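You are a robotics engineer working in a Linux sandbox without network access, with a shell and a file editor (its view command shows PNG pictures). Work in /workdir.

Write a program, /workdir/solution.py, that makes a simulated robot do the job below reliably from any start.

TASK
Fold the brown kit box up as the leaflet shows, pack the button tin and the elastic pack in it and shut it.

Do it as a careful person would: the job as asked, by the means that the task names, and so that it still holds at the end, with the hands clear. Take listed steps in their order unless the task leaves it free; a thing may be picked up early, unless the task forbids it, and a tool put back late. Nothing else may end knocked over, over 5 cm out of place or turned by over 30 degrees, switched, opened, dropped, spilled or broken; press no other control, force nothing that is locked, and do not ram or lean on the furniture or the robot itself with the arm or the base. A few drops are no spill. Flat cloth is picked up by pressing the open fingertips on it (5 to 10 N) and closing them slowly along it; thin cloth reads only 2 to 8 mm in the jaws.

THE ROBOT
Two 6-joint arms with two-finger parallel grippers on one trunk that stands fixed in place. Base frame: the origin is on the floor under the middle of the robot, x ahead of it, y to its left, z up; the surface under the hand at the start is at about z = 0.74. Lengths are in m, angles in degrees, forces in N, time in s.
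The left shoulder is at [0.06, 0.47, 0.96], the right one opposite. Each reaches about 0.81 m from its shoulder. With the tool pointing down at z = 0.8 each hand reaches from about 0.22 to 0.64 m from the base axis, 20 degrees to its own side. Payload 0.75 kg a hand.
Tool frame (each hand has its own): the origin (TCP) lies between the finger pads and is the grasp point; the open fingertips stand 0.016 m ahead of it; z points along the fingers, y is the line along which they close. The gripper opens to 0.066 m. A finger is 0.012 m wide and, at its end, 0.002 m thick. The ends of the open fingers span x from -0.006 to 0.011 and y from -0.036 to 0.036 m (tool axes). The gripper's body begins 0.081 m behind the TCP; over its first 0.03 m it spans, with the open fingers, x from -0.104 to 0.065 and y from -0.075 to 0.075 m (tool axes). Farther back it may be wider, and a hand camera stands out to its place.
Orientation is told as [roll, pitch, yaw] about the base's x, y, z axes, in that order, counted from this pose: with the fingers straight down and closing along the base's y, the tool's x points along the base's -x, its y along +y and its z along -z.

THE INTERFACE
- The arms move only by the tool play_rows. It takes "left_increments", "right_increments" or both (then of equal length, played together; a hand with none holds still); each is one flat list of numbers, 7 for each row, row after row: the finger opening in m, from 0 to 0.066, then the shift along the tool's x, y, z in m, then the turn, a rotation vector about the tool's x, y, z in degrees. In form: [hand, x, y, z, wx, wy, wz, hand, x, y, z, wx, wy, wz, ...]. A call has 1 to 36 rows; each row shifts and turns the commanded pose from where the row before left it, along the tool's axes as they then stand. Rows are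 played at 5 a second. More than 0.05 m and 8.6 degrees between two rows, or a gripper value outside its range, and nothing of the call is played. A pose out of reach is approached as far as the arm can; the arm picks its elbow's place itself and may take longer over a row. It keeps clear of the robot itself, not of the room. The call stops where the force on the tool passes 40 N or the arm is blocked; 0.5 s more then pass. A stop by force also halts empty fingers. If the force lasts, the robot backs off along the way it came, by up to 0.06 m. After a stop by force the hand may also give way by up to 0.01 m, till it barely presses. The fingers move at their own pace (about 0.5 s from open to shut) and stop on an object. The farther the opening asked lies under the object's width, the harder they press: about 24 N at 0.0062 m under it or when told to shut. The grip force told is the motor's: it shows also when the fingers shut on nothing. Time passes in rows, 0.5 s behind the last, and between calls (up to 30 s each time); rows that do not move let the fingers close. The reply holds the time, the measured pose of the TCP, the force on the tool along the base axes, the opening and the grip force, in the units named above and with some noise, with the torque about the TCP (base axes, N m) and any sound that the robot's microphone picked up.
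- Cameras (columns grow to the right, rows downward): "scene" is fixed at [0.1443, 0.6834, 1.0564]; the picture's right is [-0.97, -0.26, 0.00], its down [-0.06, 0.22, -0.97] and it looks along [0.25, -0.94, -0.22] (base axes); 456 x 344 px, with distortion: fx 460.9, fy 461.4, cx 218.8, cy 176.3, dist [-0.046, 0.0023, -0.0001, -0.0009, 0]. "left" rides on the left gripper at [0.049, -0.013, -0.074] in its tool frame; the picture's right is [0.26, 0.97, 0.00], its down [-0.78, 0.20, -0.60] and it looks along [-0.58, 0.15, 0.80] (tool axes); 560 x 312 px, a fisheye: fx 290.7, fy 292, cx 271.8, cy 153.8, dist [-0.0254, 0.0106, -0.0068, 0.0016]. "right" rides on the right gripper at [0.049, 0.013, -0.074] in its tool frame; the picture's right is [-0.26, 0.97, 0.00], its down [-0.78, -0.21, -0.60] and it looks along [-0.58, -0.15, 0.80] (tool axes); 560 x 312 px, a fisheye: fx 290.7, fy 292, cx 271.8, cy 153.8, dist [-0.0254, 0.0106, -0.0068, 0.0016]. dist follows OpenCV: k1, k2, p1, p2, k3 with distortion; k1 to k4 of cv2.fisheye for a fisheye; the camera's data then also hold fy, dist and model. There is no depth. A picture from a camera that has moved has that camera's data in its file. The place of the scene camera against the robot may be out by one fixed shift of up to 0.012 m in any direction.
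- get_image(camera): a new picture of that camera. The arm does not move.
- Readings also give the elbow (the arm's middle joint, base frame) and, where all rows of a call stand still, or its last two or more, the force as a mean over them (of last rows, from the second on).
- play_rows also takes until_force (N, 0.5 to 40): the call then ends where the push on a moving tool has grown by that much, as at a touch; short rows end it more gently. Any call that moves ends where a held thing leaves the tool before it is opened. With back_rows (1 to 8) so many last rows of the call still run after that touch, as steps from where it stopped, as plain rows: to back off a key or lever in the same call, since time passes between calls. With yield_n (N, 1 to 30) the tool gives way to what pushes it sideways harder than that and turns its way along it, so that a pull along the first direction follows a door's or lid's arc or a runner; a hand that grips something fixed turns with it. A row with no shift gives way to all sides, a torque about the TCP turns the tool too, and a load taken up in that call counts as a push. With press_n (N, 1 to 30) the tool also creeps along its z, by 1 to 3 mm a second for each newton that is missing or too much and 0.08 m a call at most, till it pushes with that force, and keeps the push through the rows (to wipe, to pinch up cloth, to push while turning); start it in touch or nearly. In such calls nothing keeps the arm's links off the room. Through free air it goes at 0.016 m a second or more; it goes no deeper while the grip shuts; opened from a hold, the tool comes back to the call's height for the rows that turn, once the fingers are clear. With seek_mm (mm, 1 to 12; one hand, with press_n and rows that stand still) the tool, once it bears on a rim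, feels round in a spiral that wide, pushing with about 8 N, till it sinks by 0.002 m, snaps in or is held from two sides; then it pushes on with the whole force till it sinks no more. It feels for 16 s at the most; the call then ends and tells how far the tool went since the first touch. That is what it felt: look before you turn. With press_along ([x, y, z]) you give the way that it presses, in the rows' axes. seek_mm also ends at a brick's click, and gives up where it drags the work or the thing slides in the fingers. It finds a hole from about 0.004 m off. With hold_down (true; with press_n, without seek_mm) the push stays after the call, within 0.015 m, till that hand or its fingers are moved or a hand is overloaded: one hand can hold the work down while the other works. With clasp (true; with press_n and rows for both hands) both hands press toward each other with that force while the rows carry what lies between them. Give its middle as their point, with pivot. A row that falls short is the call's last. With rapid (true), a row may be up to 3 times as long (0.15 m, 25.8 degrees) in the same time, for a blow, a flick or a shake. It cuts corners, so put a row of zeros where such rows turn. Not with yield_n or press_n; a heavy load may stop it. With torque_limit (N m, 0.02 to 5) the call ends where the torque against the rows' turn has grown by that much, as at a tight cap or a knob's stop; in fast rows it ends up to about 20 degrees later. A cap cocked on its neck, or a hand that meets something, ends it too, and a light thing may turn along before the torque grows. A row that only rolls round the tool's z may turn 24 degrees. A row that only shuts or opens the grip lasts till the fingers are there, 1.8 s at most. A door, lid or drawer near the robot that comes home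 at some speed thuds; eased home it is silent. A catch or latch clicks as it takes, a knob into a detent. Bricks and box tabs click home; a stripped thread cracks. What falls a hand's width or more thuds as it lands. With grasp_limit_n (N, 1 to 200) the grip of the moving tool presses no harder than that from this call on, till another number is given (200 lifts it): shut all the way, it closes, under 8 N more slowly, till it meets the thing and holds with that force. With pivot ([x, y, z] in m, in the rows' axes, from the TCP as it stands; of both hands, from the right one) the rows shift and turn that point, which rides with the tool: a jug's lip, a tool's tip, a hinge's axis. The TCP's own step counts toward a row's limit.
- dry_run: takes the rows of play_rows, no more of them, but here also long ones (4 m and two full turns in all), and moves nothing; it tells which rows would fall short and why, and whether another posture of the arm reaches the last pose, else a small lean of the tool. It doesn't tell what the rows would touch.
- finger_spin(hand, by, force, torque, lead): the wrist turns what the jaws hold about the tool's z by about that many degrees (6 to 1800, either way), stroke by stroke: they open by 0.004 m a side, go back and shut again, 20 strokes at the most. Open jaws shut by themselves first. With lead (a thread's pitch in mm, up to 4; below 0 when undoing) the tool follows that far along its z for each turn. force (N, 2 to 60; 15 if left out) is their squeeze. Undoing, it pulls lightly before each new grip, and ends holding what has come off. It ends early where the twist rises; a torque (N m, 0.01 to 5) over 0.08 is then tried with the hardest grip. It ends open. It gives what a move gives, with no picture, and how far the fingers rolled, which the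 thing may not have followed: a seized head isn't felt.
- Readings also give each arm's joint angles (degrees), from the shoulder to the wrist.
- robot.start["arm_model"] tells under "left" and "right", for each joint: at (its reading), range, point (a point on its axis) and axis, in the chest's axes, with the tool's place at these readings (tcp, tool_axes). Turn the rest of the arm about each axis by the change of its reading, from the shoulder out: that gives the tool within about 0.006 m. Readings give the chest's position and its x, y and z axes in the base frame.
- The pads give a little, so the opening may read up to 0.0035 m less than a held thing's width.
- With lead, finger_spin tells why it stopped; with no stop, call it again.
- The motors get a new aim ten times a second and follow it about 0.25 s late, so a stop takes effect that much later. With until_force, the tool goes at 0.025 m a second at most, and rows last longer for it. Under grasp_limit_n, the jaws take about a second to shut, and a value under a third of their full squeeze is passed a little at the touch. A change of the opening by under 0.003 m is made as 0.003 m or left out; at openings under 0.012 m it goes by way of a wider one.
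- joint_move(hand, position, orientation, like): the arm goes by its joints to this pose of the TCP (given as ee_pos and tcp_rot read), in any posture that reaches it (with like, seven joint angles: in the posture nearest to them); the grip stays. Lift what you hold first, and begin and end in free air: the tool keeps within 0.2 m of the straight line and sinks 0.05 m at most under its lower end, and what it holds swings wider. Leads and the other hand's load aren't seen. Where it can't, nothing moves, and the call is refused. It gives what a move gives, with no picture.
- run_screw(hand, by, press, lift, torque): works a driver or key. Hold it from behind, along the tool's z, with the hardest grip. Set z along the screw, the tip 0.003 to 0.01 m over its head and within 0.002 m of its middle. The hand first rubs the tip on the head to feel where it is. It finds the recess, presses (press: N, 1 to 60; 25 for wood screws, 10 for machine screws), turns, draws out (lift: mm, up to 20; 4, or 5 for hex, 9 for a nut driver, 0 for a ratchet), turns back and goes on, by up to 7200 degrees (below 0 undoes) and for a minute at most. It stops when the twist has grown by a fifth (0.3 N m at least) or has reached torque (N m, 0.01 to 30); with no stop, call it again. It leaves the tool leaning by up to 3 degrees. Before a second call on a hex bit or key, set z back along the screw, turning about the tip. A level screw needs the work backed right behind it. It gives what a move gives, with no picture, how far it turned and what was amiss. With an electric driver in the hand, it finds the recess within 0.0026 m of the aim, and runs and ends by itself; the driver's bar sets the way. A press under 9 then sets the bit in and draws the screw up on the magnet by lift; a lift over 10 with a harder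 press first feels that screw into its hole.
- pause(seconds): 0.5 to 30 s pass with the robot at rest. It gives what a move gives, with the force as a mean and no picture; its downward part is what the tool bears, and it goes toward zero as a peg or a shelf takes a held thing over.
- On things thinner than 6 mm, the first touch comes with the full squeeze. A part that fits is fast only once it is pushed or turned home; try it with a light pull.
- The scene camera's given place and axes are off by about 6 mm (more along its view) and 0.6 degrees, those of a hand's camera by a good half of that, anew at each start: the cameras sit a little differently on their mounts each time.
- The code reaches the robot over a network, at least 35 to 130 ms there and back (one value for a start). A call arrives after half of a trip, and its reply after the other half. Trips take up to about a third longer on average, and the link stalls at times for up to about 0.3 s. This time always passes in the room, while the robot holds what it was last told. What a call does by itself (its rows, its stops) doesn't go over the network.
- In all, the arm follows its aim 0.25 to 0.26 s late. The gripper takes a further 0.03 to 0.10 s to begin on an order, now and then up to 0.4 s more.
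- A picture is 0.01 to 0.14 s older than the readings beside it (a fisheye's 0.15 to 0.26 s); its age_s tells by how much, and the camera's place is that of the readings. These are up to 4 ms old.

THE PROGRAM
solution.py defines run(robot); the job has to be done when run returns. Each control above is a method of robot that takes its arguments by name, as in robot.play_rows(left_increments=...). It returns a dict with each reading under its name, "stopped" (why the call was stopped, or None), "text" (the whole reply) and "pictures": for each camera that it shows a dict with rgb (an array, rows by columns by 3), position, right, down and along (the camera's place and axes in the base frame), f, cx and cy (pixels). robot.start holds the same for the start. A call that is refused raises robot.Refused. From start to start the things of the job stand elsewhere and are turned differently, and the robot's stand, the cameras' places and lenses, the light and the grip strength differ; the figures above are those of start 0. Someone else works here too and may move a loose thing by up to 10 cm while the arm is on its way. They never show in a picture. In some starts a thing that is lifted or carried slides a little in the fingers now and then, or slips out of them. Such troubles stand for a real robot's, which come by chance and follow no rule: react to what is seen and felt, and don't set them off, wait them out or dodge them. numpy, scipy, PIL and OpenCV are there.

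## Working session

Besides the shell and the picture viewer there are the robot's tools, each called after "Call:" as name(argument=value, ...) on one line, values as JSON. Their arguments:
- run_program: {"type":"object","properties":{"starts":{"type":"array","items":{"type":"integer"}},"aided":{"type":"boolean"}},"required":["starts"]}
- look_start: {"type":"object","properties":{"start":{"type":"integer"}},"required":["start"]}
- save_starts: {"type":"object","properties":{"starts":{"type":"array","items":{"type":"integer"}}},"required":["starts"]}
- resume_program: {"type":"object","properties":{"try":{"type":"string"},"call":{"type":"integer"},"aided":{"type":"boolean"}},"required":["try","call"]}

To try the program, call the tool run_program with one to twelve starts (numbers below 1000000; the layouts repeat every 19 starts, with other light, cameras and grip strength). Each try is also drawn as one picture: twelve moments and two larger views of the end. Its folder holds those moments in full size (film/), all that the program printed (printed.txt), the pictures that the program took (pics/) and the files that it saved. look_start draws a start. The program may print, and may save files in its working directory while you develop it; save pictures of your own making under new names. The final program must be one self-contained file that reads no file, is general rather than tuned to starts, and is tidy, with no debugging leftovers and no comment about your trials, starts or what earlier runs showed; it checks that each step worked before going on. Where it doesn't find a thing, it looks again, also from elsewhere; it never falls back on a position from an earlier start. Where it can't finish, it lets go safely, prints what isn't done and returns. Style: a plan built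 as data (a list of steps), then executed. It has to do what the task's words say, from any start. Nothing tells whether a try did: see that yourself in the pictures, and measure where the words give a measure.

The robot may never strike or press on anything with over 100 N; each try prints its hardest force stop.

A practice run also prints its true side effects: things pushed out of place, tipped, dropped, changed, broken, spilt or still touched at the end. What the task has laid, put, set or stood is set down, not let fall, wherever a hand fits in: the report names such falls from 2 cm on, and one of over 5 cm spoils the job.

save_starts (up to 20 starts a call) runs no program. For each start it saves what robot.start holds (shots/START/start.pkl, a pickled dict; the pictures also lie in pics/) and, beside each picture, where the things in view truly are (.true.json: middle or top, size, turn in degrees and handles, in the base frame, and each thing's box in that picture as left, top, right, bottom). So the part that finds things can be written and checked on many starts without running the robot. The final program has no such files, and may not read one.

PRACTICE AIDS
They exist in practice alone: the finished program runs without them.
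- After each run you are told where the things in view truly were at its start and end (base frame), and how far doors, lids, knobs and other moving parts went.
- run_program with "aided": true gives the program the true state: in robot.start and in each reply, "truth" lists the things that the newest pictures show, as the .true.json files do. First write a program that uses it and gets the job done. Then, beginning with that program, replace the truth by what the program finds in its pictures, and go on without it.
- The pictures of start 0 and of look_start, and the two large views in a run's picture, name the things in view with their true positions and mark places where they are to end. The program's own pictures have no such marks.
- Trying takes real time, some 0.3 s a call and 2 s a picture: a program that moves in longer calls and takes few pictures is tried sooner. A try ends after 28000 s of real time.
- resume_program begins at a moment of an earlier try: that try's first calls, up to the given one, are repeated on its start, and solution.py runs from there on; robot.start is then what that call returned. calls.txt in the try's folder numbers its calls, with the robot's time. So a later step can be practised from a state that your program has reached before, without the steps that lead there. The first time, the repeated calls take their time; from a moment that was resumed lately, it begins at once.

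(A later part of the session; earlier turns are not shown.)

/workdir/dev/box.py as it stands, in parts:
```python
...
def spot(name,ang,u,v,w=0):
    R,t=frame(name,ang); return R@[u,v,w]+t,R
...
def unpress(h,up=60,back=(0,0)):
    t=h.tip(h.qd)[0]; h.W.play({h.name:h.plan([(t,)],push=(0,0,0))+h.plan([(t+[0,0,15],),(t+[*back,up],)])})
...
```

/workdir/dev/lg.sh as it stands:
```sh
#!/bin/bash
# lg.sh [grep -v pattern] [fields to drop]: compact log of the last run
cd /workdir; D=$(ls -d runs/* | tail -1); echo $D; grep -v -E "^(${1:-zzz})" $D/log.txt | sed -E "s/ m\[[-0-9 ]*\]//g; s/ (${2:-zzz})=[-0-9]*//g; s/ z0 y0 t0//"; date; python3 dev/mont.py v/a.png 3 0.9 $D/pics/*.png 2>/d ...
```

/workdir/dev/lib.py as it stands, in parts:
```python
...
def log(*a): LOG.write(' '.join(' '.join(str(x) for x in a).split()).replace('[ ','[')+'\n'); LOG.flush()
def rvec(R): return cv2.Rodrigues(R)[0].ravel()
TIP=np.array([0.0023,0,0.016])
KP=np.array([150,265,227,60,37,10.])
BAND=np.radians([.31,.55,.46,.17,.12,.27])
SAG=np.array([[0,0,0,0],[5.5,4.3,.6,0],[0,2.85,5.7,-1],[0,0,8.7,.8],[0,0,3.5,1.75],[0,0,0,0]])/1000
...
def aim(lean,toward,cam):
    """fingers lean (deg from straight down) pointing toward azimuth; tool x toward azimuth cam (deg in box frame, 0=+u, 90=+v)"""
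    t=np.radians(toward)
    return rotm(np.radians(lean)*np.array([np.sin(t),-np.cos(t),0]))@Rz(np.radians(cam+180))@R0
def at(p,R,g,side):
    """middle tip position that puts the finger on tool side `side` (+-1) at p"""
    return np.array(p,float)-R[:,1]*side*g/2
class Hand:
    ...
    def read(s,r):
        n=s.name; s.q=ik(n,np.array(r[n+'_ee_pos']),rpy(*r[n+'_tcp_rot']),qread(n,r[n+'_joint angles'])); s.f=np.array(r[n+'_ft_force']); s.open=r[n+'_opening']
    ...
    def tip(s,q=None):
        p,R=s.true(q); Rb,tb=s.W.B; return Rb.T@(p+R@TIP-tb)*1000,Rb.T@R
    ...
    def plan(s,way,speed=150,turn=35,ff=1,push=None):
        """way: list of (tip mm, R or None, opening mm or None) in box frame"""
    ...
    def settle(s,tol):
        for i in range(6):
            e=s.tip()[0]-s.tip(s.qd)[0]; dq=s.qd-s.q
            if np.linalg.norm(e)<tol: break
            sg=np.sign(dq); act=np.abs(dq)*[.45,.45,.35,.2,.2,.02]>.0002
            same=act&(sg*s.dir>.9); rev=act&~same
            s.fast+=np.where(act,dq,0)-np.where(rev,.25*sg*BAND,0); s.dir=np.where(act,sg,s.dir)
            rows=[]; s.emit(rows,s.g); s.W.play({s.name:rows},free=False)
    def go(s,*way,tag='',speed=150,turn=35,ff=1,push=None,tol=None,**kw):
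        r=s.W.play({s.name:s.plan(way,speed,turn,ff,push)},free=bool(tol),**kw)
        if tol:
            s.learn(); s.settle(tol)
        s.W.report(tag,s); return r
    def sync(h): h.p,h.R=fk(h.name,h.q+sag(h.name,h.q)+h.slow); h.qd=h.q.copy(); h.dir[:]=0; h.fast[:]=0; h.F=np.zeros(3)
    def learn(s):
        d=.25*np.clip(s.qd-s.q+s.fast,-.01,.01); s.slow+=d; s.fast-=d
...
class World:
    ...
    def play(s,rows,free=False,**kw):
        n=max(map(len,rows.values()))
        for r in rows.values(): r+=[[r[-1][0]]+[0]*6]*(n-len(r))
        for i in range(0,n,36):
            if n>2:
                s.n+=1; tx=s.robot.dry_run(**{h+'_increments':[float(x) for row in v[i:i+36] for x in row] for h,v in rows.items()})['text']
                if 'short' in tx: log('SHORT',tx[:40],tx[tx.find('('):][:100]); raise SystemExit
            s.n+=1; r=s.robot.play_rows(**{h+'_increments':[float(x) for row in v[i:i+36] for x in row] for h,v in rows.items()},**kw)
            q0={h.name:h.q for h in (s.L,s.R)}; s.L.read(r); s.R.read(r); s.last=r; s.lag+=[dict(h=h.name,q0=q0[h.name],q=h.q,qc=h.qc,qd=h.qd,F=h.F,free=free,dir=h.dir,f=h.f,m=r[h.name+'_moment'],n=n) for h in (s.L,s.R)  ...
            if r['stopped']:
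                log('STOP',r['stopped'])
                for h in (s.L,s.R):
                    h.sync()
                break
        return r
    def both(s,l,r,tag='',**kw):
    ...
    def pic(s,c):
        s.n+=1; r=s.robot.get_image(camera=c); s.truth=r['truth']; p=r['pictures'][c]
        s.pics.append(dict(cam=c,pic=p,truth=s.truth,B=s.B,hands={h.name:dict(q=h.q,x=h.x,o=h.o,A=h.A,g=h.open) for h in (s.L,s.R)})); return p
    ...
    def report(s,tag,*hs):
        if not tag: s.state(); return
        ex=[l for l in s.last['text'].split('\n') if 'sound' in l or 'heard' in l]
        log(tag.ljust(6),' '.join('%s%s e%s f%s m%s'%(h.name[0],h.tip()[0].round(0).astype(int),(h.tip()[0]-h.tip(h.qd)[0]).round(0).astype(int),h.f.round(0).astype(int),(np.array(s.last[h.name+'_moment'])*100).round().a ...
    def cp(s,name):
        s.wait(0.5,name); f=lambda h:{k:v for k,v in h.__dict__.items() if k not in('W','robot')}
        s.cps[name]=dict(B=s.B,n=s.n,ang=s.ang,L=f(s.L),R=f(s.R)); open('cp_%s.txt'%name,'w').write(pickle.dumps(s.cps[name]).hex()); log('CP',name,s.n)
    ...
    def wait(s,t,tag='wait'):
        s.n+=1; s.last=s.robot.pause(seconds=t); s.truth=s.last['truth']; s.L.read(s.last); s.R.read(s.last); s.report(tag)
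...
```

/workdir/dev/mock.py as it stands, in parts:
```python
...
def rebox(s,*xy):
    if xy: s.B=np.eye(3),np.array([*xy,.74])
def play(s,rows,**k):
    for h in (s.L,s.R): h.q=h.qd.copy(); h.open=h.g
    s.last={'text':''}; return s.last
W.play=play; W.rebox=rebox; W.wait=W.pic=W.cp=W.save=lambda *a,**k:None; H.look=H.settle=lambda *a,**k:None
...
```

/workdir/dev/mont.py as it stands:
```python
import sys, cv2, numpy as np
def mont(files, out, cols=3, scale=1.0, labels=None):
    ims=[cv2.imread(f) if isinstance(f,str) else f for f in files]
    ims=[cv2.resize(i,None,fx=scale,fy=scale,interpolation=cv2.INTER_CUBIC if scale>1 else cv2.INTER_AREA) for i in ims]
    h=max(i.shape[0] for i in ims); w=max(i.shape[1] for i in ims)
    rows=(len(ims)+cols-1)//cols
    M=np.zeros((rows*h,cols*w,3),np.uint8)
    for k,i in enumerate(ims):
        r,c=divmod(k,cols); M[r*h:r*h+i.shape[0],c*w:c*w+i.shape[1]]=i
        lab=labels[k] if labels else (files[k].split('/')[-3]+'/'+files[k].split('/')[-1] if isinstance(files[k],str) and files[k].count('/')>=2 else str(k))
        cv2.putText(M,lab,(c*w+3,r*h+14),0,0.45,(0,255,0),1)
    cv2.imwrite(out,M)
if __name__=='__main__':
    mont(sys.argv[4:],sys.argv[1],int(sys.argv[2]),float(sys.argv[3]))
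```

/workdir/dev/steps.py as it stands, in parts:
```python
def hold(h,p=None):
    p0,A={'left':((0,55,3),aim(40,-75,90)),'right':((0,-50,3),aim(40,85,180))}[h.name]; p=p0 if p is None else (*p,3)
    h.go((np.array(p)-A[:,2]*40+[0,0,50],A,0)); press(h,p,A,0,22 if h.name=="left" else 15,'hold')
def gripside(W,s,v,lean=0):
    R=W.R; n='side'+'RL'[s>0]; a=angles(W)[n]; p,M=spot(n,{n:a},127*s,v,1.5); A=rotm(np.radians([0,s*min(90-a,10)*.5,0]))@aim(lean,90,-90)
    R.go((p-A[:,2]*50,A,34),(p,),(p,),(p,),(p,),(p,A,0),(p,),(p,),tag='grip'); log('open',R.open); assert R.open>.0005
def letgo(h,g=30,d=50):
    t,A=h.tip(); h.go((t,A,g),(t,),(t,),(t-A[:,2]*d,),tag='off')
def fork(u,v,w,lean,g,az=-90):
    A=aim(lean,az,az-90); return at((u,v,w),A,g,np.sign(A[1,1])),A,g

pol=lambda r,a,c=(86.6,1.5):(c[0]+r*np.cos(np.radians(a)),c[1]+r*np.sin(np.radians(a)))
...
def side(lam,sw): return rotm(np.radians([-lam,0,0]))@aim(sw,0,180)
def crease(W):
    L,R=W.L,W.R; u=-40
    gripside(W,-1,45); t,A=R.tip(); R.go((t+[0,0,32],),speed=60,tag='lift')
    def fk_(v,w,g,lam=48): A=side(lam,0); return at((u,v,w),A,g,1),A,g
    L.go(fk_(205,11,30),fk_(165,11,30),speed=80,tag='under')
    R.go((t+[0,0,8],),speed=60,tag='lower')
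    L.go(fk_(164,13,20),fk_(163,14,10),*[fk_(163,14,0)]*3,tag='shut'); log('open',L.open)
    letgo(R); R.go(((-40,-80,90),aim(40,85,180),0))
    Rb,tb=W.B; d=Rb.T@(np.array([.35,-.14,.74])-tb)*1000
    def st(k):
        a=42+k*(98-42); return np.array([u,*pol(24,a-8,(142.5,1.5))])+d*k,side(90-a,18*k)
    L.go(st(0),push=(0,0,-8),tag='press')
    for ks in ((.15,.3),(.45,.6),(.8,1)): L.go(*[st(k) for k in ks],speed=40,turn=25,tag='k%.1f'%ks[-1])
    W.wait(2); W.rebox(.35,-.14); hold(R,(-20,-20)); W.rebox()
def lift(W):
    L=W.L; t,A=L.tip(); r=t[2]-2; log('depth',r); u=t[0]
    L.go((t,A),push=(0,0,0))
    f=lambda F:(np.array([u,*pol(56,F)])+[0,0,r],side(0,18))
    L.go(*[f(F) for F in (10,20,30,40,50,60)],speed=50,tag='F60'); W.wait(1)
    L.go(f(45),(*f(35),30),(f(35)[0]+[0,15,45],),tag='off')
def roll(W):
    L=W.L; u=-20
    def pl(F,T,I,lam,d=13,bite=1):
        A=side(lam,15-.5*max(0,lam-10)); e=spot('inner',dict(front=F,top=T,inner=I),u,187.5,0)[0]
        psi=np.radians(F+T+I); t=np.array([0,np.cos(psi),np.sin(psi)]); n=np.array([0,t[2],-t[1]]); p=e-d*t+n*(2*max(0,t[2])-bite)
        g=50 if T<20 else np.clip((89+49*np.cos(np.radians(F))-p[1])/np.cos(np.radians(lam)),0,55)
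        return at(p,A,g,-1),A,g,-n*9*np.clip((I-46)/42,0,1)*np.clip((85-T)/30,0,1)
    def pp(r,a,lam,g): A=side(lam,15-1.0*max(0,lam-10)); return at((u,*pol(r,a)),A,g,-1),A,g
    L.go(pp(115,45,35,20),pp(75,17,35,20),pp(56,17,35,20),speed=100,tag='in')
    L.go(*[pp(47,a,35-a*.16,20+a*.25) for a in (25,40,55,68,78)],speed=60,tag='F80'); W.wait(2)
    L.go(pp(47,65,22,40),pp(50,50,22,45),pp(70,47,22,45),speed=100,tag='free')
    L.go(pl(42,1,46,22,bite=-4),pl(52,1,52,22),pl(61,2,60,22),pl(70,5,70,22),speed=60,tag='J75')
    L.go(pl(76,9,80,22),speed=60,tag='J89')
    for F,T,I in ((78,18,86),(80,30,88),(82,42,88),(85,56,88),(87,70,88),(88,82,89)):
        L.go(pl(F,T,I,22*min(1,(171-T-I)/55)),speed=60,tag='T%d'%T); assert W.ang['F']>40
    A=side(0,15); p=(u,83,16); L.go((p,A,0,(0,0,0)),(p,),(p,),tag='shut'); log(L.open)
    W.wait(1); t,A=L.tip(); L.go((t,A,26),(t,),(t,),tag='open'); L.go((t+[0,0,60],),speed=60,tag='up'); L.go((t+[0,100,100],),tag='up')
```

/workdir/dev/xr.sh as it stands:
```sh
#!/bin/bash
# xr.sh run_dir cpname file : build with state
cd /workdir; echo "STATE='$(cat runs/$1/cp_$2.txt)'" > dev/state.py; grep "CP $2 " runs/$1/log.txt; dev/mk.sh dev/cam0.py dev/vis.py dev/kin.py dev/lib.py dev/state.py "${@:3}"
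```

Call:
resume_program(try="046_start6", call=231, aided=true)

```text
start 6: the program ran to its end; ended at 346 s after 18 calls; force stops 0; side effects: kit box is still touched; kit box front is still touched; kit box roll is still touched; picture: runs/047_start6/film.png
truly, at the start (base frame, m): brown kit box middle [0.377, -0.12, 0.741], turned 161.0 degrees; button tin middle [0.428, 0.218, 0.755], turned 29.0 degrees; brown kit box inside top [0.377, -0.122, 0.743], turned 161.0 degrees; elastic pack middle [0.393, 0.294, 0.755], turned 20.0 degrees; notions tray middle [0.411, 0.256, 0.746], turned 25.0 degrees; brown kit box right side middle [0.262, -0.082, 0.741], turned to 0.0 degrees (shut 90.0, open 0.0); brown kit box front wall middle [0.412, -0.015, 0.741], turned to -0.0 degrees (shut 90.0, open 0.0); brown kit box right front ear middle [0.298, 0.025, 0.741], turned to -0.0 degrees (shut 90.0, open 0.0); brown kit box wall top middle [0.421, 0.011, 0.741], turned to -0.0 degrees (shut 90.0, open 0.0); brown kit box back wall middle [0.342, -0.226, 0.741], turned to -0.0 degrees (shut 90.0, open 0.0); brown kit box inner wall middle [0.43, 0.037, 0.741], turned to -0.0 degrees (shut 90.0, open 0.0); brown kit box right back ear middle [0.227, -0.187, 0.741], turned to 0.0 degrees (shut 90.0, open 0.0); brown kit box left side middle [0.492, -0.159, 0.741], turned to 0.0 degrees (shut 90.0, open 0.0); brown kit box left front ear middle [0.528, -0.052, 0.741], turned to -0.0 degrees (shut 90.0, open 0.0); brown kit box left back ear middle [0.457, -0.264, 0.741], turned to 0.0 degrees (shut 90.0, open 0.0); brown kit box lid middle [0.308, -0.326, 0.741], turned to -0.0 degrees (shut 90.0, open 0.0)
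truly, at the end (base frame, m): brown kit box middle [0.364, -0.19, 0.742], turned -176.0 degrees; button tin middle [0.428, 0.218, 0.755], turned 29.0 degrees; brown kit box inside top [0.364, -0.192, 0.743], turned -176.0 degrees; elastic pack middle [0.393, 0.294, 0.755], turned 20.0 degrees; brown kit box inner wall middle [0.354, -0.044, 0.766], turned to 78.9 degrees (shut 90.0, open 0.0); brown kit box wall top middle [0.354, -0.051, 0.742], turned to 0.4 degrees (shut 90.0, open 0.0); brown kit box front wall middle [0.356, -0.079, 0.742], turned to 0.6 degrees (shut 90.0, open 0.0); brown kit box right front ear middle [0.291, -0.107, 0.766], turned to 80.7 degrees (shut 90.0, open 0.0); brown kit box right side middle [0.268, -0.196, 0.766], turned to 90.9 degrees (shut 90.0, open 0.0); brown kit box left front ear middle [0.424, -0.099, 0.765], turned to 84.2 degrees (shut 90.0, open 0.0); brown kit box left side middle [0.459, -0.183, 0.766], turned to 91.5 degrees (shut 90.0, open 0.0); brown kit box right back ear middle [0.301, -0.283, 0.766], turned to 78.9 degrees (shut 90.0, open 0.0); brown kit box back wall middle [0.371, -0.301, 0.742], turned to -0.0 degrees (shut 90.0, open 0.0); brown kit box left back ear middle [0.438, -0.273, 0.765], turned to 81.1 degrees (shut 90.0, open 0.0); brown kit box lid middle [0.378, -0.407, 0.741], turned to 0.0 degrees (shut 90.0, open 0.0); brown kit box right lid wing middle [0.268, -0.417, 0.742], turned to 0.5 degrees (shut 90.0, open 0.0)
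truly, parts that move: brown kit box right side turns from 90 (shut) to 0 (open) degrees: 0 at the start, 0 to 91.8 on the way, 90.9 at the end; brown kit box front wall turns from 90 (shut) to 0 (open) degrees: -0 at the start, -0.1 to 90.7 on the way, 0.6 at the end; brown kit box right front ear turns from 90 (shut) to 0 (open) degrees: -0 at the start, -0 to 92.6 on the way, 80.7 at the end; brown kit box wall top turns from 90 (shut) to 0 (open) degrees: -0 at the start, -0.2 to 12.6 on the way, 0.4 at the end; brown kit box back wall turns from 90 (shut) to 0 (open) degrees: -0 at the start, -0 to 0.1 on the way, -0 at the end; brown kit box inner wall turns from 90 (shut) to 0 (open) degrees: -0 at the start, -0 to 137.7 on the way, 78.9 at the end; brown kit box right back ear turns from 90 (shut) to 0 (open) degrees: 0 at the start, 0 to 79.5 on the way, 78.9 at the end; brown kit box left side turns from 90 (shut) to 0 (open) degrees: 0 at the start, 0 to 92.2 on the way, 91.5 at the end
```

```bash
cd /workdir; dev/lg.sh 'a0|off|e45|out' 'beL|beR'
```

```text
runs/047_start6
a l[-14 97 24] e[6 15 -9] f[-5 14 4] box 3 -18 z0 y-1 t0 F=16 I=114 T=6 feL=87 feR=86 sL=92 sR=91
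b l[-13 96 17] e[7 16 -7] f[-6 17 4] box 4 -28 z0 y-1 t0 F=8 I=105 T=5 feL=87 feR=81 sL=92 sR=91
shut l[-12 87 16] e[8 7 -4] f[9 -16 -2] box 5 -50 z1 y-1 t0 F=5 I=95 T=3 feL=84 feR=81 sL=92 sR=91
0.0078
shut l[-14 86 12] e[6 3 -2] f[2 -2 1] box 8 -56 z1 y1 t0 I=88 T=2 feL=84 feR=81 sL=92 sR=91
0.0019
wait box 8 -56 z1 y1 t0 I=88 T=2 feL=84 feR=81 sL=92 sR=91
0.0019
pull l[-14 87 12] e[6 4 -2] f[3 -4 18] box 8 -56 z1 y1 t0 I=90 feL=84 feR=81 sL=92 sR=91
0.0019
wait box 8 -56 z1 y1 t0 I=90 feL=84 feR=81 sL=92 sR=91
open l[-16 92 1] e[-2 5 -11] f[2 -6 -3] box 8 -56 z1 y1 t0 I=79 feL=84 feR=81 sL=92 sR=91
pinched box 8 -56 z1 y1 t0 F=1 I=79 feL=84 feR=81 sL=92 sR=91
CP pinched 249
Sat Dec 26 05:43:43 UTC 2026
```

```bash
cd /workdir; python3 - <<'E'
s=open('dev/steps.py').read()
a=s.index("def crease(W):")
s=s[:a]+'''def crease(W):
    L,R=W.L,W.R; u=-45
    gripside(W,-1,45); t,A=R.tip(); R.go((t+[5,0,45],),speed=60,tag='lift')
    def fk_(v,w,g,lam=48): A=side(lam,0); return at((u,v,w),A,g,1),A,g
    L.go(fk_(205,12,44),fk_(165,11,44),speed=80,tag='under')
    R.go((t+[0,0,20],),speed=60,tag='lower')
    L.go(fk_(150,10,40),fk_(143,11,26),fk_(137,12,13),*[fk_(133,13,0)]*3,speed=40,tag='shut'); log('open',L.open)
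    letgo(R); R.go(((-40,-80,90),aim(40,85,180),0))
    Rb,tb=W.B; d=Rb.T@(np.array([.35,-.14,.74])-tb)*1000
    def st(k): return np.array([u,133,5])+d*k,side(48-58*k,18*k)
    L.go(st(0),push=(0,0,-4),tag='press')
    for ks in ((.15,.3),(.45,.6),(.8,1)): L.go(*[st(k) for k in ks],speed=40,turn=25,tag='k%.1f'%ks[-1])
    W.wait(2); W.rebox(.35,-.14); hold(R,(-20,-20)); W.rebox()
def lift(W):
    L=W.L; t,A=L.tip(); u=t[0]; log('depth',t)
    L.go((t,A),push=(0,0,0))
    f=lambda F:(np.array([u,*pol(48,F)]),side(-5,18))
    L.go(*[f(F) for F in (10,20,30,40,50,58)],speed=50,tag='F60'); W.wait(1)
    L.go(f(45),(*f(35),30),(f(35)[0]+[0,15,65],),tag='off')
def roll(W):
    L=W.L; u=-20
    def pl(F,T,I,lam,g=None,N=0,d=9,bite=1):
        A=side(lam,15-.5*max(0,lam-10)); e=spot('inner',dict(front=F,top=T,inner=I),u,187.5,0)[0]
        psi=np.radians(F+T+I); t=np.array([0,np.cos(psi),np.sin(psi)]); n=np.array([0,t[2],-t[1]]); p=e-d*t+n*(2*max(0,t[2])-bite)
        if g is None: g=np.clip((89+49*np.cos(np.radians(F))-p[1])/np.cos(np.radians(lam)),0,55)
        return at(p,A,g,-1),A,g,-n*N
    def pp(r,a,lam,g): A=side(lam,15-1.0*max(0,lam-10)); return at((u,*pol(r,a)),A,g,-1),A,g
    L.go(pp(115,45,35,20),pp(75,17,35,20),pp(56,17,35,20),speed=100,tag='in')
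    L.go(*[pp(47,a,35-a*.16,20+a*.25) for a in (25,40,55,68,78)],speed=60,tag='F80'); W.wait(2)
    L.go(pp(47,65,22,40),pp(50,50,22,45),pp(70,47,22,45),speed=100,tag='free')
    L.go(pl(42,46,2,22,55,bite=-4),pl(52,52,3,22,55,1),pl(61,60,4,22,55,2),pl(70,70,6,22,55,4),speed=60,tag='J75')
    L.go(pl(76,82,8,22,55,5),speed=60,tag='J90')
    for F,T,I,N in ((80,90,14,9),(82,90,28,12),(84,90,44,12),(86,90,60,10),(88,90,76,6),(89,90,86,3)):
        L.go(pl(F,T,I,22*min(1,(178-T-I)/55),None,N),speed=60,tag='I%d'%I); assert W.ang['F']>40
    A=side(0,15); p=(u,83,16); L.go((p,A,0,(0,0,0)),(p,),(p,),tag='shut'); log(L.open)
    W.wait(1); t,A=L.tip(); L.go((t,A,26),(t,),(t,),tag='open'); L.go((t+[0,0,60],),speed=60,tag='up'); L.go((t+[0,100,100],),tag='up')
'''
open('dev/steps.py','w').write(s)
E
cat > dev/e17.py <<'E'
def run(robot):
    W=World(robot); L,R=W.L,W.R
    L.go(fork(-50,215,70,45,30)); unpress(R,80); W.rebox(); crease(W); W.cp('creased'); assert W.ang['T']>50; lift(W); W.rebox(); W.cp('lifted')
    roll(W); W.pic('scene'); W.cp('rolled')
E
dev/xr.sh 045_start6 ears dev/box.py dev/steps.py dev/e17.py; python3 dev/mock.py
```

```text
CP ears 154
grip r q4>39 D<0.405 low24 7s q5<54; lift ; under ; lower ; shut ; off ; press l q4>29 D<0.466 low20 1s q5<27; k0.3 ; k0.6 ; k1.0 ; hold ; F60 ; off ; in ; F80 ; free ; J75 ; J90 ; I14 ; I28 ; I44 ; I60 ; I76 ; I86 l q4>65 D<0.571 low95 1s q5<73; shut l q4>70 D<0.574 low99 1s q5<72; open l q4>70 D<0.574 low99 1s q5<72; up l q4>71 D<0.578 low111 2s q5<72; up ; mock ok
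```

Call:
resume_program(try="045_start6", call=154, aided=true)

```text
start 6: the program ran to its end; ended at 330 s after 77 calls; force stops 0; side effects: kit box is still touched; picture: runs/048_start6/film.png
truly, at the start (base frame, m): brown kit box middle [0.377, -0.12, 0.741], turned 161.0 degrees; button tin middle [0.428, 0.218, 0.755], turned 29.0 degrees; brown kit box inside top [0.377, -0.122, 0.743], turned 161.0 degrees; elastic pack middle [0.393, 0.294, 0.755], turned 20.0 degrees; notions tray middle [0.411, 0.256, 0.746], turned 25.0 degrees; brown kit box right side middle [0.262, -0.082, 0.741], turned to 0.0 degrees (shut 90.0, open 0.0); brown kit box front wall middle [0.412, -0.015, 0.741], turned to -0.0 degrees (shut 90.0, open 0.0); brown kit box right front ear middle [0.298, 0.025, 0.741], turned to -0.0 degrees (shut 90.0, open 0.0); brown kit box wall top middle [0.421, 0.011, 0.741], turned to -0.0 degrees (shut 90.0, open 0.0); brown kit box back wall middle [0.342, -0.226, 0.741], turned to -0.0 degrees (shut 90.0, open 0.0); brown kit box inner wall middle [0.43, 0.037, 0.741], turned to -0.0 degrees (shut 90.0, open 0.0); brown kit box right back ear middle [0.227, -0.187, 0.741], turned to 0.0 degrees (shut 90.0, open 0.0); brown kit box left side middle [0.492, -0.159, 0.741], turned to 0.0 degrees (shut 90.0, open 0.0); brown kit box left front ear middle [0.528, -0.052, 0.741], turned to -0.0 degrees (shut 90.0, open 0.0); brown kit box left back ear middle [0.457, -0.264, 0.741], turned to 0.0 degrees (shut 90.0, open 0.0); brown kit box lid middle [0.308, -0.326, 0.741], turned to -0.0 degrees (shut 90.0, open 0.0)
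truly, at the end (base frame, m): brown kit box middle [0.348, -0.135, 0.741], turned -178.0 degrees; button tin middle [0.428, 0.218, 0.755], turned 29.0 degrees; brown kit box inside top [0.348, -0.137, 0.743], turned -178.0 degrees; elastic pack middle [0.393, 0.294, 0.755], turned 20.0 degrees; brown kit box right back ear middle [0.283, -0.226, 0.765], turned to 79.2 degrees (shut 90.0, open 0.0); brown kit box back wall middle [0.352, -0.246, 0.741], turned to -0.0 degrees (shut 90.0, open 0.0); brown kit box right side middle [0.253, -0.139, 0.766], turned to 91.3 degrees (shut 90.0, open 0.0); brown kit box left back ear middle [0.42, -0.22, 0.765], turned to 81.4 degrees (shut 90.0, open 0.0); brown kit box wall top middle [0.344, -0.018, 0.783], turned to 43.2 degrees (shut 90.0, open 0.0); brown kit box inner wall middle [0.345, -0.04, 0.797], turned to 60.8 degrees (shut 90.0, open 0.0); brown kit box left side middle [0.444, -0.132, 0.766], turned to 91.7 degrees (shut 90.0, open 0.0); brown kit box right front ear middle [0.279, -0.054, 0.765], turned to 88.3 degrees (shut 90.0, open 0.0); brown kit box front wall middle [0.345, -0.033, 0.761], turned to 50.6 degrees (shut 90.0, open 0.0); brown kit box left front ear middle [0.412, -0.049, 0.765], turned to 88.5 degrees (shut 90.0, open 0.0); brown kit box lid middle [0.356, -0.352, 0.741], turned to 0.0 degrees (shut 90.0, open 0.0); brown kit box right lid wing middle [0.245, -0.359, 0.742], turned to 0.5 degrees (shut 90.0, open 0.0)
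truly, parts that move: brown kit box right side turns from 90 (shut) to 0 (open) degrees: 0 at the start, 0 to 92.1 on the way, 91.3 at the end; brown kit box front wall turns from 90 (shut) to 0 (open) degrees: -0 at the start, -0 to 90 on the way, 50.6 at the end; brown kit box right front ear turns from 90 (shut) to 0 (open) degrees: -0 at the start, -25.7 to 144 on the way, 88.3 at the end; brown kit box wall top turns from 90 (shut) to 0 (open) degrees: -0 at the start, -0 to 92.3 on the way, 43.2 at the end; brown kit box back wall turns from 90 (shut) to 0 (open) degrees: -0 at the start, -1.1 to 1.2 on the way, -0 at the end; brown kit box inner wall turns from 90 (shut) to 0 (open) degrees: -0 at the start, -2.3 to 110.1 on the way, 60.8 at the end; brown kit box right back ear turns from 90 (shut) to 0 (open) degrees: 0 at the start, -31.1 to 143 on the way, 79.2 at the end; brown kit box left side turns from 90 (shut) to 0 (open) degrees: 0 at the start, 0 to 95.1 on the way, 91.7 at the end
```

```bash
cd /workdir; dev/lg.sh 'a0|off|e45|out' 'beL|beR'
```

```text
runs/048_start6
grip r[-98 45 31] e[1 0 -1] f[2 3 6] box 1 -0 feL=84 feR=81 sL=85 sR=88
open 0.0019
lift r[-94 45 74] e[-2 0 -2] f[-2 -1 -7] box 3 -0 z26 y0 t11 feL=84 feR=81 sL=85 sR=78
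under l[-43 150 27] e[2 0 0] f[-5 8 3] box 4 -1 z26 y0 t11 F=1 feL=84 feR=81 sL=85 sR=77
lower r[-96 45 52] e[1 0 1] f[2 1 4] box 1 -0 z13 y0 t4 F=7 I=3 T=3 feL=84 feR=81 sL=85 sR=84
shut l[-40 133 16] e[5 0 3] f[-5 9 7] box -1 -8 z11 y-2 t4 B=-1 F=7 I=14 T=19 feL=84 feR=81 sL=85 sR=84
open 0.0023
press l[-41 132 4] e[4 -1 -1] f[-3 6 6] box -5 -11 z0 y-3 t0 F=6 I=13 T=22 feL=84 feR=81 sL=85 sR=84
k0.3 l[-58 145 3] e[-2 -2 -2] f[0 0 0] box -11 6 z1 y2 t0 F=3 I=14 T=41 feL=84 feR=81 sL=85 sR=84
k0.6 l[-67 158 7] e[1 -2 2] f[-3 7 5] box -16 23 z11 y4 t6 F=1 I=14 T=61 feL=84 feR=81 sL=85 sR=84
k1.0 l[-81 176 5] e[2 -3 0] f[-2 11 6] box -42 39 z3 y0 t1 I=10 T=88 feL=84 feR=81 sL=85 sR=84 wL=1
wait box -42 39 z2 y0 t1 I=10 T=88 feL=84 feR=81 sL=85 sR=84 wL=1
hold r[-19 -17 2] e[1 3 0] f[-10 -7 25] box 0 0 F=1 I=8 T=89 feL=84 feR=81 sL=85 sR=84
creased box 0 0 F=1 I=8 T=89 feL=84 feR=81 sL=85 sR=84
CP creased 189
depth [-39.4 136. 4.8]
F60 l[-39 117 42] e[0 5 0] f[-7 24 4] box 0 0 F=51 I=-2 T=47 feL=84 feR=82 sL=85 sR=84
wait box 0 0 F=52 I=-2 T=47 feL=84 feR=82 sL=85 sR=84
lifted box 0 0 F=24 I=1 T=52 feL=84 feR=81 sL=85 sR=84
CP lifted 197
in l[-19 146 12] e[1 -3 0] f[-5 8 3] box 0 0 F=24 I=1 T=52 feL=84 feR=81 sL=85 sR=84
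F80 l[-17 119 36] e[3 4 -4] f[-6 13 0] box 0 0 F=76 I=1 T=52 feL=88 feR=87 sL=85 sR=83
wait box 0 0 F=77 I=1 T=52 feL=88 feR=87 sL=85 sR=83
free l[-21 154 40] e[-1 -1 -4] f[5 -10 -4] box 0 0 F=40 I=1 T=52 feL=84 feR=81 sL=85 sR=83
J75 l[-19 94 60] e[1 -1 -3] f[-5 11 2] box 0 0 F=68 I=4 T=74 feL=86 feR=86 sL=85 sR=83
J90 l[-19 84 48] e[1 1 -3] f[-3 10 4] box 0 0 F=71 I=7 T=86 feL=87 feR=89 sL=85 sR=85
I14 l[-19 80 38] e[1 5 -2] f[-5 12 14] box 0 0 F=70 I=16 T=92 feL=91 feR=90 sL=90 sR=90
I28 l[-19 77 33] e[1 3 2] f[-2 4 15] box 0 0 F=75 I=44 T=73 feL=96 feR=95 sL=91 sR=91
I44 l[-18 75 32] e[2 0 8] f[-3 3 16] box 0 0 F=77 I=62 T=60 feL=96 feR=95 sL=92 sR=92
I60 l[-18 76 31] e[2 -2 13] f[-1 -1 11] box 0 0 F=83 I=104 T=26 feL=96 feR=89 sL=92 sR=92
STOP stopped in row 4 (left hand): the held thing left the tool; the commanded pose is now the measured one
I76 l[-20 85 16] e[0 0 0] f[-3 9 1] box 1 2 F=89 I=100 T=68 feL=90 feR=90 sL=92 sR=92
I86 l[-20 87 16] e[0 3 1] f[-6 12 4] box 0 5 F=90 I=105 T=70 feL=90 feR=90 sL=92 sR=92
shut l[-19 86 15] e[1 3 -1] f[-7 18 3] box 1 3 F=90 I=110 T=70 feL=90 feR=90 sL=92 sR=92
0.0084
wait box 1 3 F=90 I=110 T=70 feL=90 feR=90 sL=92 sR=92
open l[-19 87 14] e[0 1 -2] f[6 -18 -2] box 1 3 F=89 I=98 T=70 feL=90 feR=90 sL=92 sR=92
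up l[-19 88 70] e[0 2 -6] f[2 -4 -4] box 0 10 F=51 I=61 T=43 feL=88 feR=88 sL=92 sR=91
up l[-19 187 112] e[0 1 -4] f[4 -12 -2] box 0 10 F=51 I=61 T=43 feL=88 feR=88 sL=92 sR=91
rolled box 0 10 F=51 I=61 T=43 feL=88 feR=88 sL=92 sR=91
CP rolled 231
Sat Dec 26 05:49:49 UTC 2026
```

```bash
cd /workdir
cat > dev/e17.py <<'E'
def run(robot):
    W=World(robot); L,R=W.L,W.R; u=-20; W.rebox()
    def pl(F,T,I,lam,g=None,N=0,d=14,bite=1,dn=0):
        A=side(lam,15-.5*max(0,lam-10)); e=spot('inner',dict(front=F,top=T,inner=I),u,187.5,0)[0]
        psi=np.radians(F+T+I); t=np.array([0,np.cos(psi),np.sin(psi)]); n=np.array([0,t[2],-t[1]]); p=e-d*t+n*(2*max(0,t[2])-bite)
        if g is None: g=np.clip((89+49*np.cos(np.radians(F))-p[1])/np.cos(np.radians(lam)),0,55)
        return at(p,A,g,-1),A,g,-n*N-[0,0,dn]
    p=pl(51,43,61,22,58,bite=-5); L.go((p[0]+[0,15,50],*p[1:]),p,tag='near')
    L.go(pl(62,50,68,22,58,1),pl(72,58,74,22,52,2),speed=60,tag='a')
    for F,T,I,N in ((80,66,80,3),(84,75,84,4),(87,85,87,4),(89,90,89,3)):
        L.go(pl(F,T,I,22*min(1,(178-T-I)/55),None,N,dn=N),speed=60,tag='T%d'%T); assert W.ang['F']>40; log(L.last if 0 else L.open)
    A=side(0,15); p=(u,83,12); L.go((p,A,10,(0,0,-5)),(p,),tag='near'); L.go((p,A,0,(0,0,-10)),(p,),(p,),tag='shut'); log(L.open); log(W.last['text'][-200:])
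    L.go((p,A,0,(0,0,-22)),(p,),(p,),tag='down'); log(L.open); W.cp('pinched')
    t,A=L.tip(); L.go((t,A,26,(0,0,0)),(t,),(t,),tag='open'); L.go((t+[0,0,60],),speed=60,tag='up'); W.pic('scene')
E
dev/xr.sh 048_start6 rolled dev/box.py dev/steps.py dev/e17.py; python3 dev/mock.py
```

```text
CP rolled 231
near ; a ; T66 ; T75 ; T85 l q4>64 D<0.570 low99 1s q5<75; T90 l q4>70 D<0.579 low102 1s q5<74; near l q4>72 D<0.579 low95 0s q5<74; shut l q4>72 D<0.579 low95 1s q5<74; down l q4>72 D<0.579 low95 1s q5<74; open l q4>72 D<0.579 low95 1s q5<74; up l q4>73 D<0.583 low107 2s q5<74; mock ok
```

Call:
resume_program(try="048_start6", call=231, aided=true)

```text
start 6: the program ran to its end; ended at 349 s after 23 calls; force stops 3, the hardest at 44 N; side effects: kit box is still touched; picture: runs/049_start6/film.png
truly, at the start (base frame, m): brown kit box middle [0.377, -0.12, 0.741], turned 161.0 degrees; button tin middle [0.428, 0.218, 0.755], turned 29.0 degrees; brown kit box inside top [0.377, -0.122, 0.743], turned 161.0 degrees; elastic pack middle [0.393, 0.294, 0.755], turned 20.0 degrees; notions tray middle [0.411, 0.256, 0.746], turned 25.0 degrees; brown kit box right side middle [0.262, -0.082, 0.741], turned to 0.0 degrees (shut 90.0, open 0.0); brown kit box front wall middle [0.412, -0.015, 0.741], turned to -0.0 degrees (shut 90.0, open 0.0); brown kit box right front ear middle [0.298, 0.025, 0.741], turned to -0.0 degrees (shut 90.0, open 0.0); brown kit box wall top middle [0.421, 0.011, 0.741], turned to -0.0 degrees (shut 90.0, open 0.0); brown kit box back wall middle [0.342, -0.226, 0.741], turned to -0.0 degrees (shut 90.0, open 0.0); brown kit box inner wall middle [0.43, 0.037, 0.741], turned to -0.0 degrees (shut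 90.0, open 0.0); brown kit box right back ear middle [0.227, -0.187, 0.741], turned to 0.0 degrees (shut 90.0, open 0.0); brown kit box left side middle [0.492, -0.159, 0.741], turned to 0.0 degrees (shut 90.0, open 0.0); brown kit box left front ear middle [0.528, -0.052, 0.741], turned to -0.0 degrees (shut 90.0, open 0.0); brown kit box left back ear middle [0.457, -0.264, 0.741], turned to 0.0 degrees (shut 90.0, open 0.0); brown kit box lid middle [0.308, -0.326, 0.741], turned to -0.0 degrees (shut 90.0, open 0.0)
truly, at the end (base frame, m): brown kit box middle [0.355, -0.169, 0.741], turned -180.0 degrees; button tin middle [0.428, 0.218, 0.755], turned 29.0 degrees; brown kit box inside top [0.355, -0.171, 0.743], turned -180.0 degrees; elastic pack middle [0.393, 0.294, 0.755], turned 20.0 degrees; brown kit box inner wall middle [0.355, -0.067, 0.795], turned to 60.7 degrees (shut 90.0, open 0.0); brown kit box right side middle [0.259, -0.17, 0.766], turned to 91.7 degrees (shut 90.0, open 0.0); brown kit box wall top middle [0.354, -0.047, 0.778], turned to 43.1 degrees (shut 90.0, open 0.0); brown kit box right front ear middle [0.288, -0.086, 0.765], turned to 88.3 degrees (shut 90.0, open 0.0); brown kit box right back ear middle [0.287, -0.258, 0.765], turned to 79.7 degrees (shut 90.0, open 0.0); brown kit box front wall middle [0.355, -0.065, 0.758], turned to 42.9 degrees (shut 90.0, open 0.0); brown kit box back wall middle [0.356, -0.281, 0.741], turned to 0.0 degrees (shut 90.0, open 0.0); brown kit box left side middle [0.451, -0.169, 0.766], turned to 91.9 degrees (shut 90.0, open 0.0); brown kit box left front ear middle [0.421, -0.085, 0.765], turned to 88.4 degrees (shut 90.0, open 0.0); brown kit box left back ear middle [0.424, -0.256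, 0.765], turned to 81.2 degrees (shut 90.0, open 0.0); brown kit box lid middle [0.357, -0.387, 0.741], turned to -0.0 degrees (shut 90.0, open 0.0); brown kit box right lid wing middle [0.246, -0.391, 0.742], turned to 0.5 degrees (shut 90.0, open 0.0)
truly, parts that move: brown kit box right side turns from 90 (shut) to 0 (open) degrees: 0 at the start, 0 to 92 on the way, 91.7 at the end; brown kit box front wall turns from 90 (shut) to 0 (open) degrees: -0 at the start, -0 to 90 on the way, 42.9 at the end; brown kit box right front ear turns from 90 (shut) to 0 (open) degrees: -0 at the start, -0 to 98.5 on the way, 88.3 at the end; brown kit box wall top turns from 90 (shut) to 0 (open) degrees: -0 at the start, -0 to 92.3 on the way, 43.1 at the end; brown kit box back wall turns from 90 (shut) to 0 (open) degrees: -0 at the start, -1.1 to 1.2 on the way, 0 at the end; brown kit box inner wall turns from 90 (shut) to 0 (open) degrees: -0 at the start, -2.3 to 110.1 on the way, 60.7 at the end; brown kit box right back ear turns from 90 (shut) to 0 (open) degrees: 0 at the start, 0 to 79.7 on the way, 79.7 at the end; brown kit box left side turns from 90 (shut) to 0 (open) degrees: 0 at the start, 0 to 92.1 on the way, 91.9 at the end
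```

```bash
cd /workdir; dev/lg.sh 'a0|off|e45|out' 'beL|beR|sL|sR'
```

```text
runs/049_start6
near l[-19 121 53] e[1 2 -2] f[-5 9 2] box 0 0 F=51 I=61 T=43 feL=88 feR=88
a l[-16 94 37] e[4 1 5] f[-4 12 12] box 3 -7 F=57 I=70 T=51 feL=89 feR=93
T66 l[-14 82 44] e[6 0 16] f[-4 12 19] box 5 -14 F=60 I=80 T=42 feL=91 feR=91
0.0321
T75 l[-14 81 46] e[6 -1 22] f[-7 12 23] box 5 -14 F=63 I=96 T=25 feL=94 feR=95
0.029
T85 l[-14 81 47] e[6 -3 26] f[-7 14 23] box 5 -14 F=64 I=98 T=24 feL=94 feR=96
0.0286
T90 l[-14 80 48] e[6 -4 28] f[-6 14 21] box 5 -14 F=64 I=95 T=27 feL=94 feR=98
0.0286
STOP stopped in row 2 (left hand): the force on the tool passed its limit at 40 N (the readings are from after the stop); the commanded pose is now the measured one
near l[-11 78 50] e[0 0 0] f[-3 9 1] box 5 -21 F=60 I=70 T=47 feL=92 feR=89
STOP stopped in row 4 (left hand): the force on the tool passed its limit at 43 N (the readings are from after the stop); the commanded pose is now the measured one
shut l[-11 78 45] e[0 0 0] f[-3 8 0] box 5 -26 z0 y-1 t0 F=39 I=64 T=59 feL=92 feR=88
0.0
0]] stops so far: 2, the hardest at 43 N stopped in row 4 (left hand): the force on the tool passed its limit at 43 N (the readings are from after the stop); the commanded pose is now the measured one
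STOP stopped in row 4 (left hand): the force on the tool passed its limit at 44 N (the readings are from after the stop); the commanded pose is now the measured one
down l[-11 78 43] e[0 0 0] f[-2 6 3] box 5 -26 z1 y-1 t0 F=38 I=63 T=63 feL=92 feR=88
0.0
pinched box 5 -26 z1 y-1 t0 F=38 I=65 T=61 feL=92 feR=88
CP pinched 249
open l[-9 78 46] e[2 -1 3] f[-5 10 1] box 6 -34 z0 y-2 t0 F=42 I=66 T=57 feL=88 feR=88
up l[-10 79 98] e[1 1 -5] f[2 -5 -5] box 6 -34 z0 y-2 t0 F=43 I=61 T=43 feL=88 feR=88
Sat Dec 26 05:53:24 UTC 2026
```

```bash
cd /workdir; python3 - <<'E'
s=open('dev/lib.py').read()
s=s.replace("""                log('STOP',r['stopped'])
                for h in (s.L,s.R):
                    h.sync()
                break
""","""                log('STOP',r['stopped'][:70]); again={}
                for h in (s.L,s.R):
                    F=h.F; h.sync()
                    if h.name not in rows and F.any(): again[h.name]=h.plan([h.tip()],push=F)
                if again: s.play(again)
                if 'limit' in r['stopped']: raise SystemExit
                break
""")
s=s.replace("""        if tol:
            s.learn(); s.settle(tol)
""","""        if r['stopped']: r=s.W.play({s.name:s.plan(way[-1:],speed,turn,ff,push)})
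        if tol:
            s.learn(); s.settle(tol)
""")
s=s.replace("ex=[l for l in s.last['text'].split('\\n') if 'sound' in l or 'heard' in l]","ex=[l for l in s.last['text'].split('\\n') if 'sound' in l or 'heard' in l or 'click' in l]")
open('dev/lib.py','w').write(s)
s=open('dev/steps.py').read()
a=s.index("def roll(W):")
s=s[:a]+'''def straddle(u,F,T,I,lam,N=0,g=None,d=9,bite=1,gap=0,dn=0):
    A=side(lam,15-.5*max(0,lam-10)); e=spot('inner',dict(front=F,top=T,inner=I),u,187.5,0)[0]
    psi=np.radians(F+T+I); t=np.array([0,np.cos(psi),np.sin(psi)]); n=np.array([0,t[2],-t[1]]); p=e-d*t+n*(2*max(0,t[2])-bite)
    o,M=spot('front',dict(front=F),u,100,-gap)
    if g is None: g=(o-p)@M[:,2]/(A[:,1]@M[:,2])
    return at(p,A,g,-1),A,g,-n*N-[0,0,dn]
def roll(W):
    L=W.L; u=-20; pl=lambda *a,**k:straddle(u,*a,**k)
    def pp(r,a,lam,g): A=side(lam,15-1.0*max(0,lam-10)); return at((u,*pol(r,a)),A,g,-1),A,g
    L.go(pp(115,45,35,20),pp(75,17,35,20),pp(56,17,35,20),speed=100,tag='in')
    L.go(*[pp(47,a,35-a*.16,20+a*.25) for a in (25,40,55,70,84)],speed=60,tag='F80'); W.wait(2)
    L.go(pp(47,65,22,40),pp(50,50,22,45),pp(70,47,22,45),speed=100,tag='free')
    L.go(pl(42,46,2,24,0,58,bite=-4),pl(52,52,3,26,1,58),pl(61,60,4,28,2,58),pl(70,70,6,30,4,58),speed=60,tag='J75')
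    L.go(pl(74,82,6,30,5),speed=60,tag='J90')
    for F,T,I,lam,N in ((80,80,6,28,5),(86,78,6,26,5),(87,88,12,22,10),(87,88,28,18,12),(87,88,44,14,12),(88,88,60,9,8),(88,89,74,4,4),(89,90,85,0,0)):
        L.go(pl(F,T,I,lam,N),speed=60,tag='I%d'%I); assert W.ang['F']>60; log(L.open)
    A=side(0,15); p=(u,83,14); L.go((p,A,0,(0,0,-4)),(p,),(p,),tag='shut'); log(L.open)
'''
open('dev/steps.py','w').write(s)
E
cat > dev/e17.py <<'E'
def run(robot):
    W=World(robot); L,R=W.L,W.R; u=-20; roll(W); W.cp('pinched'); A=side(0,15); p=(u,83,14)
    L.go((p,A,0,(0,0,-18)),(p,),(p,),tag='down'); log(L.open)
    t,A=L.tip(); L.go((t,A,26,(0,0,0)),(t,),(t,),tag='open'); L.go((t+[0,0,60],),speed=60,tag='up'); W.pic('scene')
E
dev/xr.sh 048_start6 lifted dev/box.py dev/steps.py dev/e17.py; sed -i "s/return s.last$/return {'stopped':None}/" dev/mock.py; python3 dev/mock.py
```

```text
CP lifted 197
in ; F80 ; free ; J75 ; J90 ; I6 ; I6 ; I12 ; I28 ; I44 ; I60 ; I74 ; I85 l q4>69 D<0.580 low97 1s q5<75; shut l q4>72 D<0.579 low97 1s q5<74; down l q4>72 D<0.579 low97 1s q5<74; open l q4>72 D<0.579 low97 1s q5<74; up l q4>73 D<0.583 low109 2s q5<74; mock ok
```

Call:
resume_program(try="048_start6", call=197, aided=true)

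```text
start 6: the program ran to its end; ended at 319 s after 25 calls; force stops 1, the hardest at 40 N; side effects: kit box is still touched; kit box inner is still touched; picture: runs/050_start6/film.png
truly, at the start (base frame, m): brown kit box middle [0.377, -0.12, 0.741], turned 161.0 degrees; button tin middle [0.428, 0.218, 0.755], turned 29.0 degrees; brown kit box inside top [0.377, -0.122, 0.743], turned 161.0 degrees; elastic pack middle [0.393, 0.294, 0.755], turned 20.0 degrees; notions tray middle [0.411, 0.256, 0.746], turned 25.0 degrees; brown kit box right side middle [0.262, -0.082, 0.741], turned to 0.0 degrees (shut 90.0, open 0.0); brown kit box front wall middle [0.412, -0.015, 0.741], turned to -0.0 degrees (shut 90.0, open 0.0); brown kit box right front ear middle [0.298, 0.025, 0.741], turned to -0.0 degrees (shut 90.0, open 0.0); brown kit box wall top middle [0.421, 0.011, 0.741], turned to -0.0 degrees (shut 90.0, open 0.0); brown kit box back wall middle [0.342, -0.226, 0.741], turned to -0.0 degrees (shut 90.0, open 0.0); brown kit box inner wall middle [0.43, 0.037, 0.741], turned to -0.0 degrees (shut 90.0, open 0.0); brown kit box right back ear middle [0.227, -0.187, 0.741], turned to 0.0 degrees (shut 90.0, open 0.0); brown kit box left side middle [0.492, -0.159, 0.741], turned to 0.0 degrees (shut 90.0, open 0.0); brown kit box left front ear middle [0.528, -0.052, 0.741], turned to -0.0 degrees (shut 90.0, open 0.0); brown kit box left back ear middle [0.457, -0.264, 0.741], turned to 0.0 degrees (shut 90.0, open 0.0); brown kit box lid middle [0.308, -0.326, 0.741], turned to -0.0 degrees (shut 90.0, open 0.0)
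truly, at the end (base frame, m): brown kit box middle [0.348, -0.142, 0.741], turned -178.0 degrees; button tin middle [0.428, 0.218, 0.755], turned 29.0 degrees; elastic pack middle [0.393, 0.294, 0.755], turned 20.0 degrees; brown kit box front wall middle [0.345, -0.055, 0.766], turned to 88.6 degrees (shut 90.0, open 0.0); brown kit box inner wall middle [0.345, -0.072, 0.769], turned to 57.2 degrees (shut 90.0, open 0.0); brown kit box wall top middle [0.345, -0.058, 0.79], turned to 96.3 degrees (shut 90.0, open 0.0); brown kit box right front ear middle [0.278, -0.061, 0.766], turned to 89.5 degrees (shut 90.0, open 0.0); brown kit box right back ear middle [0.282, -0.233, 0.766], turned to 79.4 degrees (shut 90.0, open 0.0); brown kit box right side middle [0.252, -0.146, 0.766], turned to 90.0 degrees (shut 90.0, open 0.0); brown kit box back wall middle [0.353, -0.253, 0.741], turned to 0.1 degrees (shut 90.0, open 0.0); brown kit box left front ear middle [0.412, -0.056, 0.766], turned to 89.5 degrees (shut 90.0, open 0.0); brown kit box left back ear middle [0.421, -0.226, 0.766], turned to 81.7 degrees (shut 90.0, open 0.0); brown kit box left side middle [0.445, -0.138, 0.766], turned to 90.0 degrees (shut 90.0, open 0.0); brown kit box lid middle [0.357, -0.359, 0.742], turned to -0.1 degrees (shut 90.0, open 0.0); brown kit box right lid wing middle [0.246, -0.367, 0.742], turned to 0.5 degrees (shut 90.0, open 0.0); brown kit box left lid wing middle [0.468, -0.358, 0.742], turned to 0.9 degrees (shut 90.0, open 0.0)
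truly, parts that move: brown kit box right side turns from 90 (shut) to 0 (open) degrees: 0 at the start, 0 to 90 on the way, 90 at the end; brown kit box front wall turns from 90 (shut) to 0 (open) degrees: -0 at the start, -0 to 88.7 on the way, 88.6 at the end; brown kit box right front ear turns from 90 (shut) to 0 (open) degrees: -0 at the start, -0 to 91.9 on the way, 89.5 at the end; brown kit box wall top turns from 90 (shut) to 0 (open) degrees: -0 at the start, -0 to 97.1 on the way, 96.3 at the end; brown kit box back wall turns from 90 (shut) to 0 (open) degrees: -0 at the start, -1.1 to 1.2 on the way, 0.1 at the end; brown kit box inner wall turns from 90 (shut) to 0 (open) degrees: -0 at the start, -2.3 to 61.9 on the way, 57.2 at the end; brown kit box right back ear turns from 90 (shut) to 0 (open) degrees: 0 at the start, 0 to 79.6 on the way, 79.4 at the end; brown kit box left side turns from 90 (shut) to 0 (open) degrees: 0 at the start, 0 to 90 on the way, 90 at the end
```

```bash
cd /workdir; dev/lg.sh 'a0|off|e45|out' 'beL|beR'
```

```text
runs/050_start6
in l[-19 146 12] e[1 -3 0] f[-7 7 3] box 0 0 F=24 I=1 T=52 feL=84 feR=81 sL=85 sR=84
F80 l[-17 115 37] e[3 5 -4] f[-6 14 0] box 0 0 F=81 I=1 T=52 feL=88 feR=88 sL=85 sR=83
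wait box 0 0 F=82 I=1 T=52 feL=88 feR=88 sL=85 sR=83
free l[-21 154 40] e[-1 -1 -4] f[4 -10 -4] box 0 0 F=43 I=1 T=52 feL=84 feR=81 sL=85 sR=83
J75 l[-19 93 56] e[1 -1 -3] f[-4 10 3] box 0 0 F=68 I=4 T=72 feL=86 feR=86 sL=85 sR=83
J90 l[-19 77 56] e[1 -3 3] f[-5 12 10] box 0 0 F=80 I=4 T=68 feL=88 feR=88 sL=85 sR=83
I6 l[-19 72 56] e[1 -3 5] f[-5 12 10] box 0 0 F=85 I=4 T=65 feL=89 feR=91 sL=85 sR=83
0.0451
I6 l[-20 70 45] e[0 0 -4] f[-4 10 4] box 0 0 F=86 I=6 T=78 feL=92 feR=92 sL=87 sR=87
0.0483
I12 l[-19 73 32] e[1 5 -7] f[-3 9 10] box 0 0 F=84 I=18 T=92 feL=89 feR=89 sL=90 sR=90
0.0456
I28 l[-19 80 18] e[1 11 -13] f[0 2 5] box 0 0 F=86 I=60 T=80 feL=89 feR=89 sL=90 sR=90
0.0433
I44 l[-21 86 11] e[-1 14 -13] f[-3 7 6] box 0 0 F=89 I=62 T=97 feL=90 feR=90 sL=90 sR=90
0.037
STOP stopped in row 2 (right hand): the force on the tool passed its limit
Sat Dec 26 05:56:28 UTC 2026
```

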